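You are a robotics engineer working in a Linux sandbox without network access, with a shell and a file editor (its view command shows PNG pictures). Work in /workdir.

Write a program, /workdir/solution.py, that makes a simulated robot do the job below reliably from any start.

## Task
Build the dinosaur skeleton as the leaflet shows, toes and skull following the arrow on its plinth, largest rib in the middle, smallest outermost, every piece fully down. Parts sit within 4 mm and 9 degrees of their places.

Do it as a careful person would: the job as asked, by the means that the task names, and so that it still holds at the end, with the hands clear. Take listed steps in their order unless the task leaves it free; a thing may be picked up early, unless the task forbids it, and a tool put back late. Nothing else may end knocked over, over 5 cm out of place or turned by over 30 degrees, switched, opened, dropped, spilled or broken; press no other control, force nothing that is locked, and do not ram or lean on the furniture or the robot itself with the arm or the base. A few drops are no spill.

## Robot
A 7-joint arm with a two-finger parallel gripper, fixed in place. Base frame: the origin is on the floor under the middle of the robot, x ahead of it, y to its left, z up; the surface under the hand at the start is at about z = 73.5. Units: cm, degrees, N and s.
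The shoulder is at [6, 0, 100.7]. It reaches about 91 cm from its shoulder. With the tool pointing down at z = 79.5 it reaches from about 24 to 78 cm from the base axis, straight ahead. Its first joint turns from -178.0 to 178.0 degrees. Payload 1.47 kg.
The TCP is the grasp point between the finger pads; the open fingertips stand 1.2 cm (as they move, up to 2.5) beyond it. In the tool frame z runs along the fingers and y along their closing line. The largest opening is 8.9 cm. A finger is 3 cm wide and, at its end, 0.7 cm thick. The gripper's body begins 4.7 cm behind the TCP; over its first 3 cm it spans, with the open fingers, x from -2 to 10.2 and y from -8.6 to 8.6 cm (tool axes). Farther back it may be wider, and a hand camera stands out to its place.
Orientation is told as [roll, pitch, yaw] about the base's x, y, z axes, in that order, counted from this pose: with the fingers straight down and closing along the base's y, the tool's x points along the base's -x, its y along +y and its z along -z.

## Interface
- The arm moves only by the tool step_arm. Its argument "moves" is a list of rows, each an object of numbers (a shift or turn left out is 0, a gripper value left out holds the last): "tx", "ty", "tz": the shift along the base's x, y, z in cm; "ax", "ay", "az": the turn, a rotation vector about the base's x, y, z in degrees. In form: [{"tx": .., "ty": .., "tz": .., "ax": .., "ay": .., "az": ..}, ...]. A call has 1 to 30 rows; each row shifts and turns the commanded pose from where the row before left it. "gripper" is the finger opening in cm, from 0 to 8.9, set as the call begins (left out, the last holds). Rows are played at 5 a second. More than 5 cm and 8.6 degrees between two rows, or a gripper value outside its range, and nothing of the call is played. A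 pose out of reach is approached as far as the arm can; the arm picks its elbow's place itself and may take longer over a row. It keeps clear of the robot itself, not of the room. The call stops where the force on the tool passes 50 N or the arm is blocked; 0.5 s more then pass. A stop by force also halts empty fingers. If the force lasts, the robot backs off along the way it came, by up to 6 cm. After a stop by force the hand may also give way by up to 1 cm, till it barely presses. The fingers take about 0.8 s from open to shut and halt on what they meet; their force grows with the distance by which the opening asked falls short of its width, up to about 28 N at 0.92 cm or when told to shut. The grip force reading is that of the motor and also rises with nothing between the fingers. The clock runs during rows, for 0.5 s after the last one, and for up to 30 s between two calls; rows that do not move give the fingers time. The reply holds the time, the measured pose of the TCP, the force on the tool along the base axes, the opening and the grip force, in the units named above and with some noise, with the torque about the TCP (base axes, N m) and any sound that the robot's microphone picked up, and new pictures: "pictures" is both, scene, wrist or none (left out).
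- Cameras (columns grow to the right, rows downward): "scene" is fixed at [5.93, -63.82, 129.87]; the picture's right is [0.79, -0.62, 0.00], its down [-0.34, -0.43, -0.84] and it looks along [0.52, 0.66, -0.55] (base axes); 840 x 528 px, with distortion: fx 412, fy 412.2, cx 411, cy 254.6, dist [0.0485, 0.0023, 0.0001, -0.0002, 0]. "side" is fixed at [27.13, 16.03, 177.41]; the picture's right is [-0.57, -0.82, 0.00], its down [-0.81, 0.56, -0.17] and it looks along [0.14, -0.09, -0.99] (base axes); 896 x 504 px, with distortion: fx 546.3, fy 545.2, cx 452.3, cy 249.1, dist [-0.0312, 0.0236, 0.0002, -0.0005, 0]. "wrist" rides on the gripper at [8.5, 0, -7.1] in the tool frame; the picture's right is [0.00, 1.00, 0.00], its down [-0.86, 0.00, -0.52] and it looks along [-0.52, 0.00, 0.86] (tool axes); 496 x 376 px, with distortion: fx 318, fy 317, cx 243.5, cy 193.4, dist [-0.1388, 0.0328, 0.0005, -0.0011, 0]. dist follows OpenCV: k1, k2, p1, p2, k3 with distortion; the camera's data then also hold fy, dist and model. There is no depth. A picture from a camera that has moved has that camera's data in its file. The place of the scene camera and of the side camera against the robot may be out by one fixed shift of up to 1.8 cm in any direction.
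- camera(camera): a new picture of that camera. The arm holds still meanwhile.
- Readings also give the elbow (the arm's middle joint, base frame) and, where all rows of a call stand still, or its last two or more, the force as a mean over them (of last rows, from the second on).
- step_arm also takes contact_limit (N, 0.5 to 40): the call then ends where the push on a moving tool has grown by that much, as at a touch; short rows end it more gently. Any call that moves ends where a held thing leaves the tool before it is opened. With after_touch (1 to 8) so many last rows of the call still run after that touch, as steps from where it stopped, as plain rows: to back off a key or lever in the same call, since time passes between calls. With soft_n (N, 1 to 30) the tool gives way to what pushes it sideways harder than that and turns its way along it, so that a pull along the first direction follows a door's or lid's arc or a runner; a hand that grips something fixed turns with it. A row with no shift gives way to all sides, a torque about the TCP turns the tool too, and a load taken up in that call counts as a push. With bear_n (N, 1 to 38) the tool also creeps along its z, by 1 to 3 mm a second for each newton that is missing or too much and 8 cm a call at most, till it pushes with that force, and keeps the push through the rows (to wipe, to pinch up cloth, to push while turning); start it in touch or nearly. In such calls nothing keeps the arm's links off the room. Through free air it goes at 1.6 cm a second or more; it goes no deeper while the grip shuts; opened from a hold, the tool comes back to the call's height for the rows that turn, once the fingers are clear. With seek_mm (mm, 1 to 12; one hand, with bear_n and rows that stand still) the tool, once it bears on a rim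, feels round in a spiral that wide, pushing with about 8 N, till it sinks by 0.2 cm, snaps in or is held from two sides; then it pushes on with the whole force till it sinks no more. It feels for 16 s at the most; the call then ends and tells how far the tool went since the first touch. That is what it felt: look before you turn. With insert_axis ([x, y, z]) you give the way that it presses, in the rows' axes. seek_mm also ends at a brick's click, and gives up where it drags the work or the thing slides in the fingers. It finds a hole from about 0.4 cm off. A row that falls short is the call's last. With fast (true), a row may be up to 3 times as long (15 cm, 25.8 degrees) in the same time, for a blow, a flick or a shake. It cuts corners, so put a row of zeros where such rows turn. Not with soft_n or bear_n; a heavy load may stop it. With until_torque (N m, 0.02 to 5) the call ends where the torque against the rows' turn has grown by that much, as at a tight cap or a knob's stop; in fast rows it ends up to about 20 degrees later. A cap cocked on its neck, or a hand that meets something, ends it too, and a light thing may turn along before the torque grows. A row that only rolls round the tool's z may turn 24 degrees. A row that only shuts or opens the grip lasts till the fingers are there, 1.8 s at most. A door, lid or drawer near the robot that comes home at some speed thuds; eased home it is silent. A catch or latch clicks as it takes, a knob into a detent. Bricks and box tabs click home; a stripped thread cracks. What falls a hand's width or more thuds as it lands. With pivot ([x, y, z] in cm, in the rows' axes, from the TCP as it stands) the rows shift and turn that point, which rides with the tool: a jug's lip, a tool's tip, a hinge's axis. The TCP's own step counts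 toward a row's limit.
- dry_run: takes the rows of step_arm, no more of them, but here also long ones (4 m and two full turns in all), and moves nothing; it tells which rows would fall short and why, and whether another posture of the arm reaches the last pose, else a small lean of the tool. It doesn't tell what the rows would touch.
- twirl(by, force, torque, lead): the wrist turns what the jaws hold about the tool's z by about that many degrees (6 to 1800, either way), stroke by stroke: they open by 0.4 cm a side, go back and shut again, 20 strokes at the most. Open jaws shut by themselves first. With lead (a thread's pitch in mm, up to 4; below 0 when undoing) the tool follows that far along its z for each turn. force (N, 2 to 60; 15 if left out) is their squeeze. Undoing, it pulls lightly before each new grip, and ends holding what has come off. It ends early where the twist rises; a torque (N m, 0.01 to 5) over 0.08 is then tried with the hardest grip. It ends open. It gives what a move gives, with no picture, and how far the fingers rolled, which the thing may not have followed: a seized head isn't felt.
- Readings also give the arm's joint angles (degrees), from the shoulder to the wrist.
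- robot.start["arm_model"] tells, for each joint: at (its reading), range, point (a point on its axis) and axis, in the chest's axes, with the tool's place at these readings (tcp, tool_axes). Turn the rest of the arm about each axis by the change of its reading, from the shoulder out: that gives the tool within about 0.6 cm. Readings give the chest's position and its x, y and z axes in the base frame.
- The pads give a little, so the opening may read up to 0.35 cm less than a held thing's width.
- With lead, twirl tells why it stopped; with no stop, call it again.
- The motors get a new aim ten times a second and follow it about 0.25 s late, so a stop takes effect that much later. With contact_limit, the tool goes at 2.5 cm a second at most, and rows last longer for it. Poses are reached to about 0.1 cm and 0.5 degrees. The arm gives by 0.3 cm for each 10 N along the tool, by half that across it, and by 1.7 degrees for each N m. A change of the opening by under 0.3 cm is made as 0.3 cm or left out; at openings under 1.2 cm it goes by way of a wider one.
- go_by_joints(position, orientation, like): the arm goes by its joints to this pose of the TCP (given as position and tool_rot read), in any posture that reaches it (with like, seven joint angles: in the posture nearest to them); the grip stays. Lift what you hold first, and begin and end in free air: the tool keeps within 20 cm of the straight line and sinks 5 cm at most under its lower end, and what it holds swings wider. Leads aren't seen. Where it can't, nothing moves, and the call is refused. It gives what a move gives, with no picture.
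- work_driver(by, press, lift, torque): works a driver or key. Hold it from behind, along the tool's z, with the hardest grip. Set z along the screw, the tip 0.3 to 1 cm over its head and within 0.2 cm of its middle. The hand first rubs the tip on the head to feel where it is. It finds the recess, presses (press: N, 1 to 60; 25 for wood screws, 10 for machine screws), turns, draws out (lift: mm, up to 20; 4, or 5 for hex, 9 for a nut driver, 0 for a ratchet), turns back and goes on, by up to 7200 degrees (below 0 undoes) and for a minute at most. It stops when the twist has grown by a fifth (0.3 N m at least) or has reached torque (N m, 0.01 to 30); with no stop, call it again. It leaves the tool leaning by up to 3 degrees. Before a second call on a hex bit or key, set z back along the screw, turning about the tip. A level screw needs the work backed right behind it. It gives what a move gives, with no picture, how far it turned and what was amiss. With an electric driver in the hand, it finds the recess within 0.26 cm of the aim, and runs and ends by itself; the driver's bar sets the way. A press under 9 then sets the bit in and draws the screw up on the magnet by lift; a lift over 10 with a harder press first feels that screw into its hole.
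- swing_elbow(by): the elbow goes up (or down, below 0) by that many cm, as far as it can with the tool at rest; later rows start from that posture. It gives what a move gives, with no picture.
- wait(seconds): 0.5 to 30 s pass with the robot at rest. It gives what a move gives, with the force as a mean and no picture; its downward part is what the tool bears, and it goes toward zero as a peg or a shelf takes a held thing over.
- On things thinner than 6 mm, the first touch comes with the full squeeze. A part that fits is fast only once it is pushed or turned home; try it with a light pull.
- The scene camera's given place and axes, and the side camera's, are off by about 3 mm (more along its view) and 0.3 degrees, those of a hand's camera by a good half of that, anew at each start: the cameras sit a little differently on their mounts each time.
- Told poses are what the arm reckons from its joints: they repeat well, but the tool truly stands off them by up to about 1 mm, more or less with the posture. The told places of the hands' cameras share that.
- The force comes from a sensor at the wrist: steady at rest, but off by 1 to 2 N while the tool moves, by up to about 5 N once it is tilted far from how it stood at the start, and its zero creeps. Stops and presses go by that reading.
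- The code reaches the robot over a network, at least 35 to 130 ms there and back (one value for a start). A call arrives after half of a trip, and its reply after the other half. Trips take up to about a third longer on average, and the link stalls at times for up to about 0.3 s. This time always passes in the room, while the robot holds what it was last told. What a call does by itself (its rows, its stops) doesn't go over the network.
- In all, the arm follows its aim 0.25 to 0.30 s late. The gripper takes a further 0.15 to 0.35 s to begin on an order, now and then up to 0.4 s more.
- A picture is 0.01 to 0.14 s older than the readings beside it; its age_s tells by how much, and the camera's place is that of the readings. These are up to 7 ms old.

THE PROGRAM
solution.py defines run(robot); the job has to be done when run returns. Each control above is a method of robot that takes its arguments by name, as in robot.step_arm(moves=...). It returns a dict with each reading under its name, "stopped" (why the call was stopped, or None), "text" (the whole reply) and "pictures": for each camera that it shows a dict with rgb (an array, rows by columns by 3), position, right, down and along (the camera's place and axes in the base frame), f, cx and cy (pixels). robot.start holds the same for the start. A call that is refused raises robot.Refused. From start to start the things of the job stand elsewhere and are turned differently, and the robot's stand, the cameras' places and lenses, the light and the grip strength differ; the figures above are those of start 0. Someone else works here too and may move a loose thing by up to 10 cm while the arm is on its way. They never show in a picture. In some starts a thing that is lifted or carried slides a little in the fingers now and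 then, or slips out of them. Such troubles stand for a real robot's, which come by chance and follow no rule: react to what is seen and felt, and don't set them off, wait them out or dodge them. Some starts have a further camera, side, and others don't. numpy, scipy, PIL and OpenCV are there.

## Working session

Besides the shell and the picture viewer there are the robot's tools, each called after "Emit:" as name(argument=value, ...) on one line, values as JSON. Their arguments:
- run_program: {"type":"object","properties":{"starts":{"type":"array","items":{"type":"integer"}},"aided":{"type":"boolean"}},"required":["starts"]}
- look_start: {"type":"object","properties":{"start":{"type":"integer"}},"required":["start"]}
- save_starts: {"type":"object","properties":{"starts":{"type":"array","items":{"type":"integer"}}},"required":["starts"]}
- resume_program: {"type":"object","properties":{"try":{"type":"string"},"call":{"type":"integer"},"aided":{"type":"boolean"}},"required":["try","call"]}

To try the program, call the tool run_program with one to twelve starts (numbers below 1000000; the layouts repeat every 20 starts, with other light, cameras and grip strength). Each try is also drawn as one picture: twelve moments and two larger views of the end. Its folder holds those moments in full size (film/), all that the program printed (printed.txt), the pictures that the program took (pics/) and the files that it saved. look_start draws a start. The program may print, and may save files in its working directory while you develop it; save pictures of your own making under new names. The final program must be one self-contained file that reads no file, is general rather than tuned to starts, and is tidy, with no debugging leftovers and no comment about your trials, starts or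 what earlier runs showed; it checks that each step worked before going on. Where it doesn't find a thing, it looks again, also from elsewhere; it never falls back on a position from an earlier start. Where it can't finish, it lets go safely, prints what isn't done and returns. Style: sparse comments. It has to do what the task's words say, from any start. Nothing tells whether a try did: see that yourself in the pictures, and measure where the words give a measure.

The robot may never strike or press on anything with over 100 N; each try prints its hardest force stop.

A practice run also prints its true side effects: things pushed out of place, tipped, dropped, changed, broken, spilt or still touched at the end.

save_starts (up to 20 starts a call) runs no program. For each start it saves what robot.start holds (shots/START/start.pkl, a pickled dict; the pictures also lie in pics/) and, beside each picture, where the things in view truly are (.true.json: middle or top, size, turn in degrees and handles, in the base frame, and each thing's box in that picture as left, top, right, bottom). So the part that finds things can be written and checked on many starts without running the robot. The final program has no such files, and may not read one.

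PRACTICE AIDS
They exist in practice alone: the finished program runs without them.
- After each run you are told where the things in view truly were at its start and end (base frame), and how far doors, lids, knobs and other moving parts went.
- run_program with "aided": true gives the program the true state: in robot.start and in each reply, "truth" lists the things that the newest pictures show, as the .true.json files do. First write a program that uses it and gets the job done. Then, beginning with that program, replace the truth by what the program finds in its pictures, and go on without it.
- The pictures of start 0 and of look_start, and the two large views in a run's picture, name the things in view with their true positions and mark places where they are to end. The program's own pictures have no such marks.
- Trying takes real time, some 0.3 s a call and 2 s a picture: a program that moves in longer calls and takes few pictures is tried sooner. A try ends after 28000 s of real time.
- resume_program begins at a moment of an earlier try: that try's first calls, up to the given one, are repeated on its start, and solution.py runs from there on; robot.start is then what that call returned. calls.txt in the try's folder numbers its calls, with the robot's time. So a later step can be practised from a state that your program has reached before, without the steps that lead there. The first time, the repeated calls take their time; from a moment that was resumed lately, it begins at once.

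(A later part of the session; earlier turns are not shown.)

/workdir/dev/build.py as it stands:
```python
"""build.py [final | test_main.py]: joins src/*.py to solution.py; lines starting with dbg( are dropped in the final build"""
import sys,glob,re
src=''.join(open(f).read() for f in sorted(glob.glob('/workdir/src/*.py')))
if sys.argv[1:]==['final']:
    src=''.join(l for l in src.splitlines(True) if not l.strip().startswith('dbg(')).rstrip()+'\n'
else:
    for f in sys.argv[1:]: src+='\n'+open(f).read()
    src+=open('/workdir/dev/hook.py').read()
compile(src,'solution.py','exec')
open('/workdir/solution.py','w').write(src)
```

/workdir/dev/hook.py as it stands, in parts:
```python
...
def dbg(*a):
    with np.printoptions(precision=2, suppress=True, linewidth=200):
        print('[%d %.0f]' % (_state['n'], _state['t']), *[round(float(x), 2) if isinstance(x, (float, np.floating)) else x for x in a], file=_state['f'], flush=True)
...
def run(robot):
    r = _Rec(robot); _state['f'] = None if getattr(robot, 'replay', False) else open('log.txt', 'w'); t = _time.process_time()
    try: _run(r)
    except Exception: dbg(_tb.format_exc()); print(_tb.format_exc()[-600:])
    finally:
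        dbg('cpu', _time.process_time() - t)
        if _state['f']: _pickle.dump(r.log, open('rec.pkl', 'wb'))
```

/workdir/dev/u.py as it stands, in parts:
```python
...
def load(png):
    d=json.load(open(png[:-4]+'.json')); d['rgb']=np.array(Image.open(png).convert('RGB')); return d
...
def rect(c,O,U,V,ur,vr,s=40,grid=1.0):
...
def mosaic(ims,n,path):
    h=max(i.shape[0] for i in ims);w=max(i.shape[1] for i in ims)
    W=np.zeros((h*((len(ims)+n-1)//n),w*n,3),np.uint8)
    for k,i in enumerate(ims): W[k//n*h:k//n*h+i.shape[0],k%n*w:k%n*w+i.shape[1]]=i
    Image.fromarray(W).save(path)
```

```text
truly, at the end (base frame, cm): dinosaur plinth middle [42.0, 27.2, 74.5], turned 111.0 degrees; thin leg middle [14.1, 37.9, 78.8], turned -52.0 degrees; thin leg middle [19.6, 42.2, 78.8], turned -52.0 degrees; thick leg middle [25.2, 46.4, 78.8], turned -52.0 degrees; thick leg middle [30.7, 50.8, 78.8], turned -52.0 degrees; cross bar middle [66.4, 18.5, 75.6], turned -48.0 degrees; cross bar middle [71.2, 13.3, 75.6], turned -48.0 degrees; backbone middle [17.0, 50.8, 81.2], turned -142.0 degrees; small rib middle [51.8, 5.1, 77.6], turned -48.0 degrees; medium rib middle [61.2, -5.2, 78.1], turned -48.0 degrees; large rib middle [63.9, 6.7, 78.7], turned -48.0 degrees; medium rib middle [59.2, 11.9, 78.1], turned -48.0 degrees; small rib middle [56.5, -0.1, 77.6], turned -48.0 degrees; tail bone middle [66.8, -0.2, 76.1], turned -48.0 degrees; tail bone middle [71.6, 4.2, 76.1], turned -48.0 degrees; skull middle [76.3, 9.4, 77.0], turned -48.0 degrees
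[2 5] [ 38.53 -32.53 112.   135.    25.     0.  ] [-44.96 -24.39   0.   120.82  -0.05  58.57   0.1 ] [-43.1 -24.3  -1.4 120.7  -1.   58.7   0.8] [0.] None
[4 6] [ 52.   0. 112. 180.  25.   0.] [  0.06 -24.37   0.   120.8   -0.06  58.57   0.13] [ -0.2 -24.3   0.4 120.7   0.   58.6   0.4] [0.] None
[6 9] [  38.53   32.53  112.   -135.     25.      0.  ] [ 45.06 -24.33   0.   120.78  -0.06  58.56   0.13] [ 43.6 -24.3   0.9 120.6   0.8  58.7  -0.7] [0.] None
[8 11] [  6.  46. 112. -90.  25.   0.] [ 90.04 -24.31   0.   120.76  -0.05  58.55   0.11] [ 87.3 -24.6   2.1 121.    1.3  58.4  -1. ] [0.] None
[10 14] [ 30.32  42.79  96.13 169.6    0.     0.  ] [ 60.43   3.64   0.   109.43  -0.01  66.95  70.88] [ 63.5   3.6  -3.1 109.5   0.1  66.9  70.7] [0.] None
[12 18] [ 15.58  48.27  96.13 -30.4    0.     0.  ] [ 78.78   3.55   0.   109.54  -0.01  66.88 -70.77] [ 65.7   3.6  13.5 109.6  -1.   66.8 -69.9] [0.] None
[15 22] [36.65 27.94 89.04 -7.9   0.    0.  ] [  42.36   -6.81    0.    133.39    0.02   53.4  -129.71] [  46.    -6.9   -3.6  133.5   -0.5   53.1 -129.5] [0.25] None
[17 25] [ 42.39  30.    84.76 -97.9    0.     0.  ] [ 39.54   7.25   0.   124.76  -0.02  47.98 -42.5 ] [ 42.9   7.2  -3.4 124.9   0.6  47.8 -43. ] [0.] None
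[19 28] [ 47.35  26.46  89.04 172.1    0.     0.  ] [ 32.66   7.11   0.   117.18  -0.02  55.72  40.61] [ 34.7   7.1  -2.1 117.3   0.3  55.6  40.4] [0.] None
[21 30] [41.61 24.4  84.76 82.1   0.    0.  ] [ 34.43   0.39   0.   133.23   0.02  46.4  132.36] [ 37.5   0.5  -3.  133.1   0.   46.5 132.3] [0.28] None
[23 32] [ 41.24  28.2   88.05 127.1   26.     0.  ] [ 51.26   5.68   0.   122.67 -28.84  61.76 120.34] [ 46.1   5.7   5.3 122.7 -29.4  61.8 120.6] [0.15] None
[25 35] [  41.56   26.87   96.02 -142.9    26.      0.  ] [ 37.13 -23.77   0.   147.4   -0.06  30.37   0.12] [ 36.8 -23.5   0.4 147.1  -0.1  30.7   0.3] [0.] None
[28 39] [ 66.19  -0.96  95.13 106.61   0.     0.  ] [-0.88 26.02  0.   80.68 -0.01 73.33 72.55] [ 0.  25.9 -1.3 80.8  0.6 73.2 72.2] [0.] None
[30 42] [ 64.38  14.66  95.13 -93.39   0.     0.  ] [ 14.11  25.91   0.    80.84  -0.01  73.22 -72.46] [ 13.   25.9   1.5  80.9  -0.7  73.2 -72.2] [0.] None
[32 44] cpu 0.26

start 119: the program ran to its end; ended at 42 s after 32 calls; force stops 0; side effects: none; picture: runs/011_start119/film.png
truly, at the start (base frame, cm): dinosaur plinth middle [45.1, -0.4, 74.5], turned -8.0 degrees; thin leg middle [31.5, 21.2, 78.8], turned -91.0 degrees; thin leg middle [38.4, 21.0, 78.8], turned -91.0 degrees; thick leg middle [45.4, 20.7, 78.8], turned -91.0 degrees; thick leg middle [52.4, 20.6, 78.8], turned -91.0 degrees; cross bar middle [54.8, -29.4, 75.6], turned -89.0 degrees; cross bar middle [54.9, -36.4, 75.6], turned -89.0 degrees; backbone middle [41.9, 29.3, 81.2], turned 179.0 degrees; small rib middle [35.0, -29.7, 77.6], turned -89.0 degrees; medium rib middle [35.2, -43.7, 78.1], turned -89.0 degrees; large rib middle [45.1, -36.5, 78.7], turned -89.0 degrees; medium rib middle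 [45.0, -29.5, 78.1], turned -89.0 degrees; small rib middle [35.1, -36.7, 77.6], turned -89.0 degrees; tail bone middle [42.7, -43.5, 76.1], turned -89.0 degrees; tail bone middle [49.2, -43.4, 76.1], turned -89.0 degrees; skull middle [56.2, -42.7, 77.0], turned -89.0 degrees
truly, at the end (base frame, cm): dinosaur plinth middle [45.1, -0.4, 74.5], turned -8.0 degrees; thin leg middle [31.5, 21.2, 78.8], turned -91.0 degrees; thin leg middle [38.4, 21.0, 78.8], turned -91.0 degrees; thick leg middle [45.4, 20.7, 78.8], turned -91.0 degrees; thick leg middle [52.4, 20.6, 78.8], turned -91.0 degrees; cross bar middle [54.8, -29.4, 75.6], turned -89.0 degrees; cross bar middle [54.9, -36.4, 75.6], turned -89.0 degrees; backbone middle [41.9, 29.3, 81.2], turned 179.0 degrees; small rib middle [35.0, -29.7, 77.6], turned -89.0 degrees; medium rib middle [35.2, -43.7, 78.1], turned -89.0 degrees; large rib middle [45.1, -36.5, 78.7], turned -89.0 degrees; medium rib middle [45.0, -29.5, 78.1], turned -89.0 degrees; small rib middle [35.1, -36.7, 77.6], turned -89.0 degrees; tail bone middle [42.7, -43.5, 76.1], turned -89.0 degrees; tail bone middle [49.2, -43.4, 76.1], turned -89.0 degrees; skull middle [56.2, -42.7, 77.0], turned -89.0 degrees
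[2 6] [ 38.53 -32.53 112.   135.    25.     0.  ] [-45.03 -24.28   0.   120.7   -0.01  58.53   0.04] [-43.4 -24.4  -1.1 121.   -1.1  58.3   1. ] [0.] None
[4 8] [ 52.   0. 112. 180.  25.   0.] [ -0.04 -24.28   0.   120.7   -0.01  58.53   0.02] [ -0.3 -24.3   0.3 120.8   0.1  58.7   0. ] [0.] None
[6 10] [  38.53   32.53  112.   -135.     25.      0.  ] [ 44.95 -24.29   0.   120.71  -0.    58.54   0.01] [ 43.8 -24.4   1.  120.8   0.5  58.6  -0.5] [0.] None
[8 12] [  6.  46. 112. -90.  25.   0.] [ 89.95 -24.3    0.   120.72  -0.    58.54   0.01] [ 87.3 -24.4   2.2 120.8   1.4  58.6  -0.9] [0.] None
[10 14] [ 47.05  14.65  96.13 130.01   0.     0.  ] [ 19.59  -7.06   0.   121.47  -0.04  65.59  69.65] [ 19.3  -7.1   0.  121.7   0.3  65.5  69.5] [0.] None
[12 17] [ 39.19  28.26  96.13 -69.99   0.     0.  ] [ 40.38  -7.04   0.   121.45   0.03  65.55 -69.59] [ 35.4  -7.1   4.7 121.5   0.7  65.7 -70.3] [0.] None
[15 20] [ 41.32   3.46  89.04 -45.59   0.     0.  ] [   5.59  -18.54    0.    144.62    0.05   53.92 -128.8 ] [   6.4  -18.7   -0.8  144.8   -0.4   53.7 -128.7] [0.24] None
[17 23] [  47.12    1.58   84.76 -135.59    0.      0.  ] [  2.17  -3.2    0.   137.35   0.02  45.8  -42.19] [ -3.   -3.    5.2 137.1   0.2  46.  -42.4] [0.] None
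[19 25] [ 48.88  -4.26  89.04 134.41   0.     0.  ] [ -5.72  -3.75   0.   130.07  -0.04  53.66  39.95] [ -9.1  -3.9   3.3 130.3   0.4  53.4  39.6] [0.] None
[21 28] [43.08 -2.38 84.76 44.41  0.    0.  ] [ -3.7  -10.7    0.   145.25  -0.02  45.48 131.95] [ -7.4 -10.7   3.6 145.3   0.9  45.5 131.5] [0.27] None
[23 29] [45.11  0.85 88.05 89.41 26.   -0.  ] [ 15.55  -4.72   0.   134.64 -28.76  61.13 122.75] [ 15.   -4.6   0.5 134.5 -28.6  61.2 122.5] [0.18] None
[25 32] [ 44.54  -0.39  96.02 179.41  26.     0.  ] [ -0.63 -37.94   0.   157.06  -0.01  34.84   0.02] [ -0.6 -37.9   0.  157.   -0.1  35.    0. ] [0.] None
[28 36] [ 40.75 -43.21  95.13  56.96   0.     0.  ] [-51.22  15.98   0.    95.12  -0.04  68.9   71.89] [-46.5  16.   -5.3  95.3   1.3  68.7  70.9] [0.] None
[30 41] [  51.48  -31.72   95.13 -143.04    0.      0.  ] [-34.91  16.     0.    95.09   0.03  68.87 -71.83] [-35.3  15.9   0.5  95.4  -0.4  68.7 -71.6] [0.] None
[32 42] cpu 0.26
```

```bash
cd /workdir && sed -i "s/None if getattr(robot, 'replay', False) else/None if type(robot).__name__ == 'Replay' else/" dev/hook.py
cat > dev/v1.py <<'E'
import sys; sys.path.insert(0,'dev')
from u import *
ims=[];im2=[]
for d in sorted(glob.glob('runs/011_*')):
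    L=[r['pictures']['wrist'] for n,k,r in pickle.load(open(d+'/rec.pkl','rb')) if n=='camera']
    print(d,L[0]['rgb'].shape,L[0]['f'],L[0]['dist'],L[0]['cx'],L[0]['cy'])
    ims+=[cv2.resize(L[i]['rgb'],None,fx=.42,fy=.42,interpolation=cv2.INTER_AREA) for i in (0,1,2,3,4,7,12)]
mosaic(ims,7,'pics/v1.png')
E
python3 dev/v1.py
```

```text
Traceback (most recent call last):
  File "/workdir/dev/v1.py", line 5, in <module>
    L=[r['pictures']['wrist'] for n,k,r in pickle.load(open(d+'/rec.pkl','rb')) if n=='camera']
                                                       ~~~~^^^^^^^^^^^^^^^^^^^
FileNotFoundError: [Errno 2] No such file or directory: 'runs/011_start100/rec.pkl'
```

View /workdir/pics/v1.png

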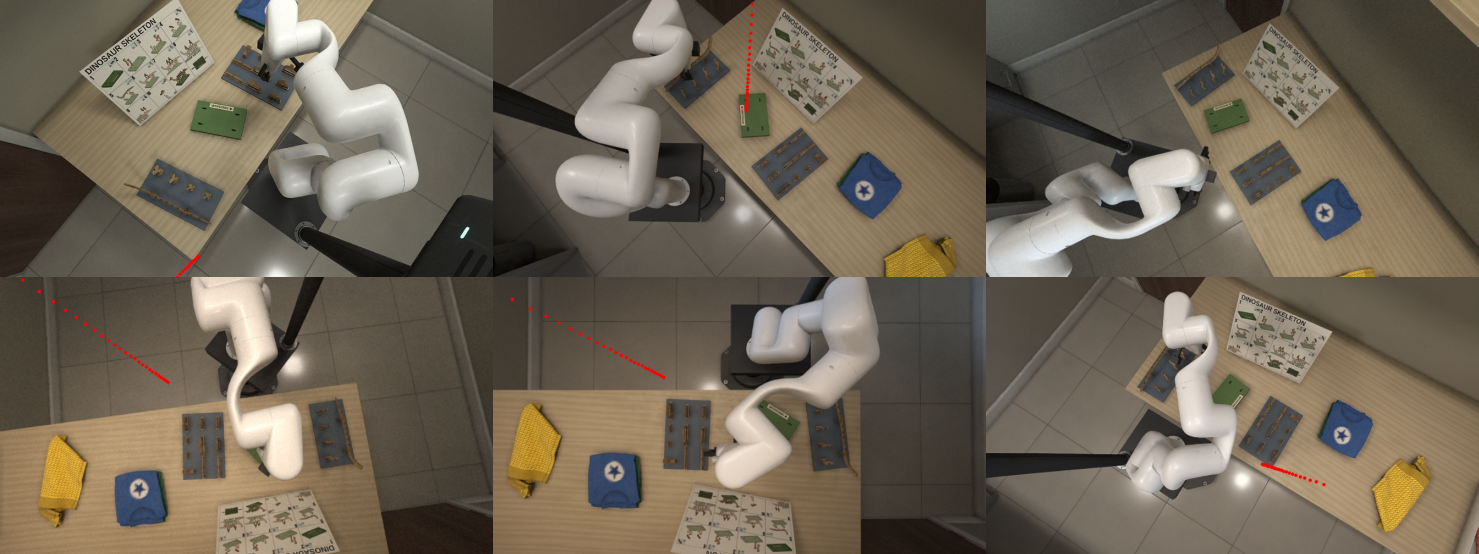

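```bash
cd /workdir && ls runs/011_start100/pics | head -12; cat > dev/v1.py <<'E'
import sys; sys.path.insert(0,'dev')
from u import *
ims=[];im2=[]
for d in sorted(glob.glob('runs/011_*')):
    L=[load(f) for f in sorted(glob.glob(d+'/pics/*_wrist.png'))[1:]]
    print(d,L[0]['rgb'].shape,L[0]['f'],L[0]['dist'],L[0]['cx'],L[0]['cy'])
    ims+=[cv2.resize(L[i]['rgb'],None,fx=.42,fy=.42,interpolation=cv2.INTER_AREA) for i in (0,1,2,3,4,7,12)]
mosaic(ims,7,'pics/v1.png')
E
python3 dev/v1.py
```

```text
000_scene.json
000_scene.png
000_side.json
000_side.png
000_wrist.json
000_wrist.png
004_wrist.json
004_wrist.png
006_wrist.json
006_wrist.png
008_wrist.json
008_wrist.png
runs/011_start100 (376, 496, 3) 318.0 [-0.1388, 0.0328, 0.0005, -0.0011, 0] 243.5 193.4
runs/011_start101 (376, 496, 3) 318.0 [-0.1388, 0.0328, 0.0005, -0.0011, 0] 243.5 193.4
runs/011_start104 (376, 496, 3) 318.0 [-0.1388, 0.0328, 0.0005, -0.0011, 0] 243.5 193.4
runs/011_start105 (376, 496, 3) 318.0 [-0.1388, 0.0328, 0.0005, -0.0011, 0] 243.5 193.4
runs/011_start107 (376, 496, 3) 318.0 [-0.1388, 0.0328, 0.0005, -0.0011, 0] 243.5 193.4
runs/011_start109 (376, 496, 3) 318.0 [-0.1388, 0.0328, 0.0005, -0.0011, 0] 243.5 193.4
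runs/011_start112 (376, 496, 3) 318.0 [-0.1388, 0.0328, 0.0005, -0.0011, 0] 243.5 193.4
runs/011_start113 (376, 496, 3) 318.0 [-0.1388, 0.0328, 0.0005, -0.0011, 0] 243.5 193.4
runs/011_start117 (376, 496, 3) 318.0 [-0.1388, 0.0328, 0.0005, -0.0011, 0] 243.5 193.4
runs/011_start119 (376, 496, 3) 318.0 [-0.1388, 0.0328, 0.0005, -0.0011, 0] 243.5 193.4
```

View /workdir/pics/v1.png

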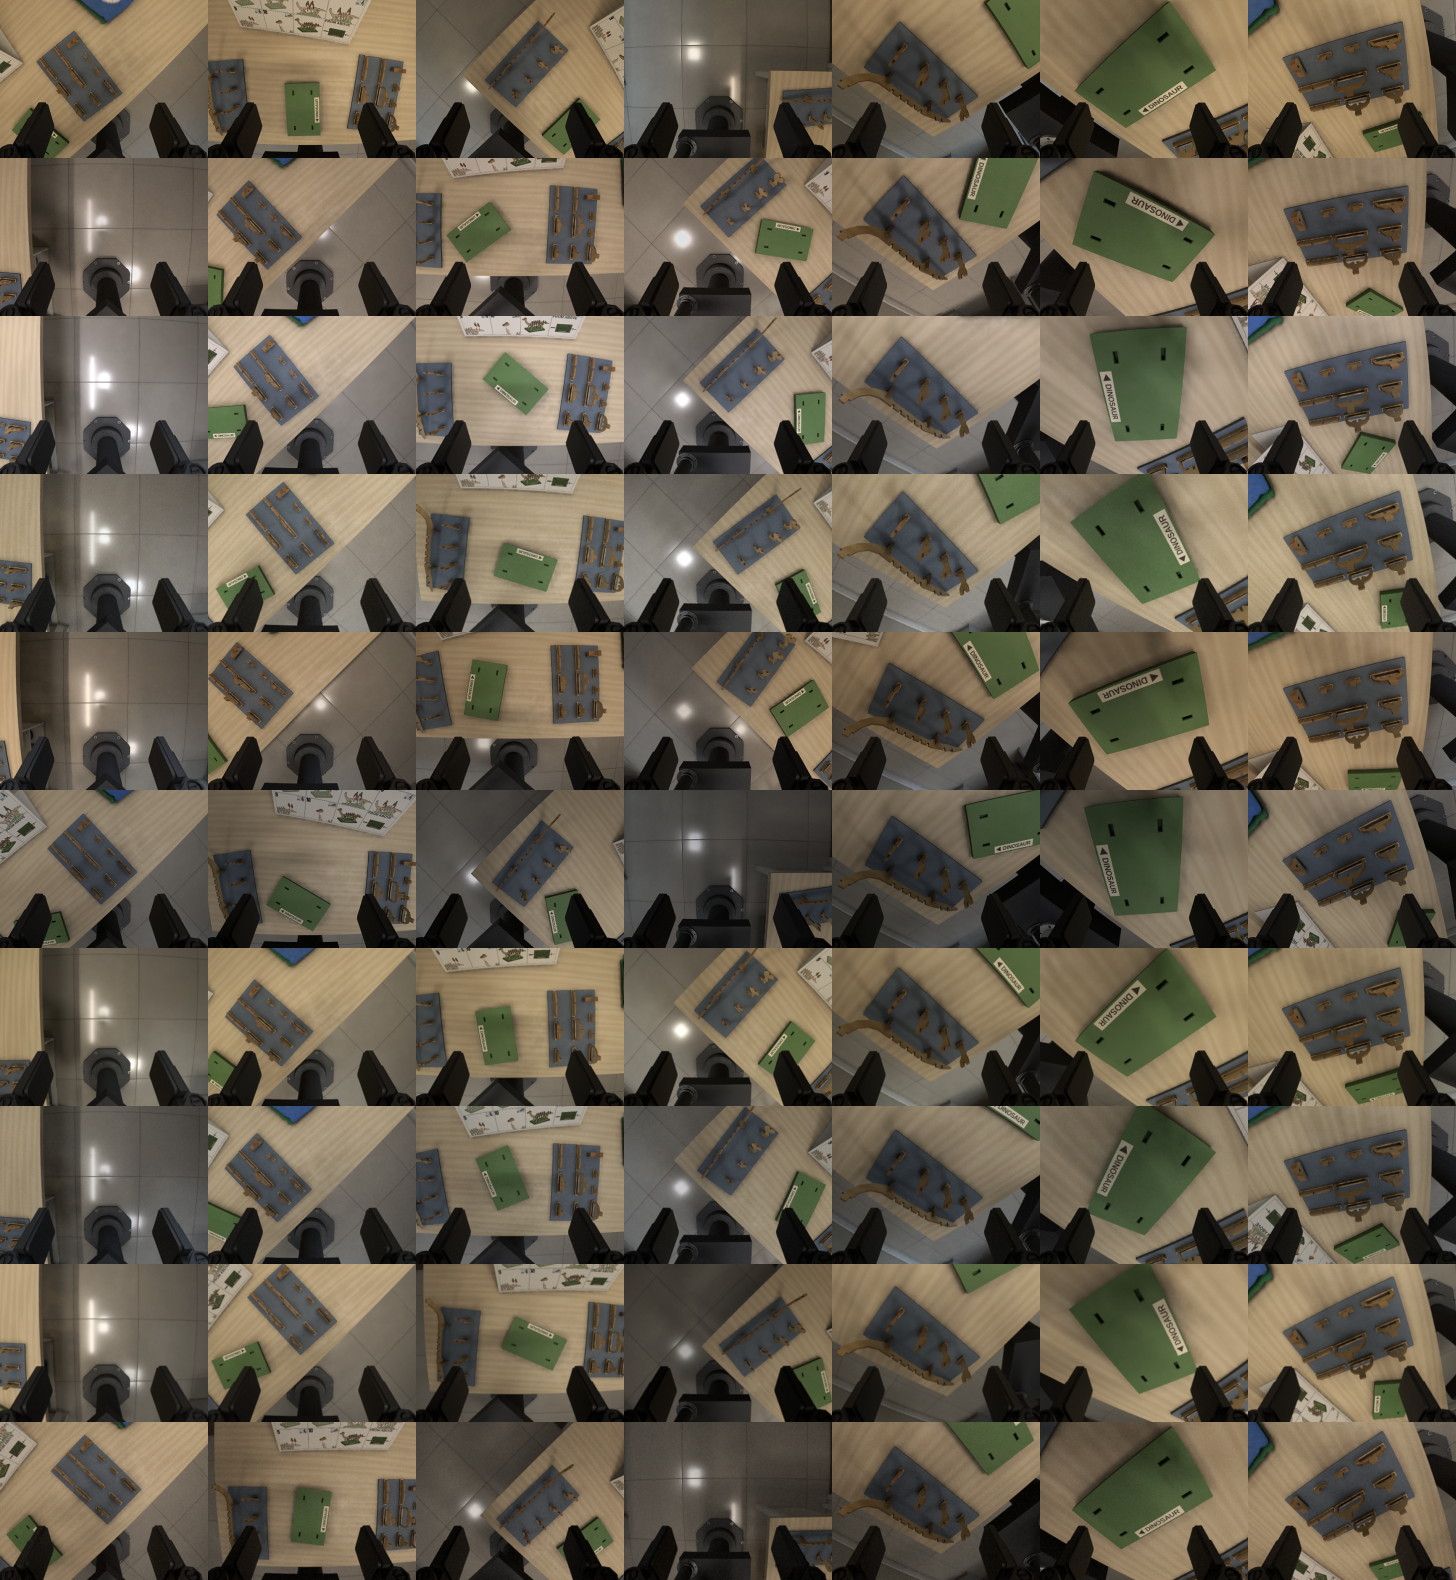

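```bash
cd /workdir && cat >> dev/u.py <<'E'
LA=np.array([[-10.5,.2],[-3.5,.2],[3.5,.05],[10.5,.05],[-.2,8.5]])
LB=np.array([[9.8,7],[9.8,0],[-10,7],[-10,-7],[0,0],[0,7],[-10,0],[-2.5,-7],[4,-7],[11,-6.355]])
def T2(x,y,z,yaw):
    c,s=np.cos(np.radians(yaw)),np.sin(np.radians(yaw)); return np.array([[c,-s,0,x],[s,c,0,y],[0,0,1,z],[0,0,0,1.]])
def fit2(L,P):
    a=L-L.mean(0);b=P-P.mean(0);th=np.arctan2((a[:,0]*b[:,1]-a[:,1]*b[:,0]).sum(),(a*b).sum())
    R=np.array([[np.cos(th),-np.sin(th)],[np.sin(th),np.cos(th)]]);o=P.mean(0)-R@L.mean(0)
    return T2(o[0],o[1],74.3,np.degrees(th))
def frames(T):
    a=[t for t in T if 'leg' in t['name'] or t['name']=='backbone']; b=[t for t in T if t not in a and 'plinth' not in t['name']]
    return T2(*T[0]['centre'][:2],75.5,T[0]['yaw']+180),fit2(LA,np.array([t['centre'][:2] for t in a])),fit2(LB,np.array([t['centre'][:2] for t in b]))
def layout(n):
    for c in ('scene','side'):
        T=json.load(open('/workdir/shots/%d/pics/000_%s.true.json'%(n%20,c)))['things']
        if len(T)==16: return frames(T)
def wrists(d): return [load(f) for f in sorted(glob.glob(d+'/pics/*_wrist.png'))[1:]]
E
cat > dev/v1.py <<'E'
import sys; sys.path.insert(0,'dev')
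from u import *
L=wrists('runs/011_start105'); P,A,B=layout(105)
def r(c,F,dz,ur,vr,s): return rect(c,F[:3,3]+[0,0,dz],F[:3,0],F[:3,1],ur,vr,s)
mosaic([r(L[10],P,0,(-12,12),(-8,8),30),r(L[4],A,0,(-18,18),(-8,14),20),r(L[12],B,0,(-18,18),(-12,12),20),r(L[13],B,0,(-18,18),(-12,12),20)],2,'pics/v1.png')
E
python3 dev/v1.py
```

```text
(no output)
```

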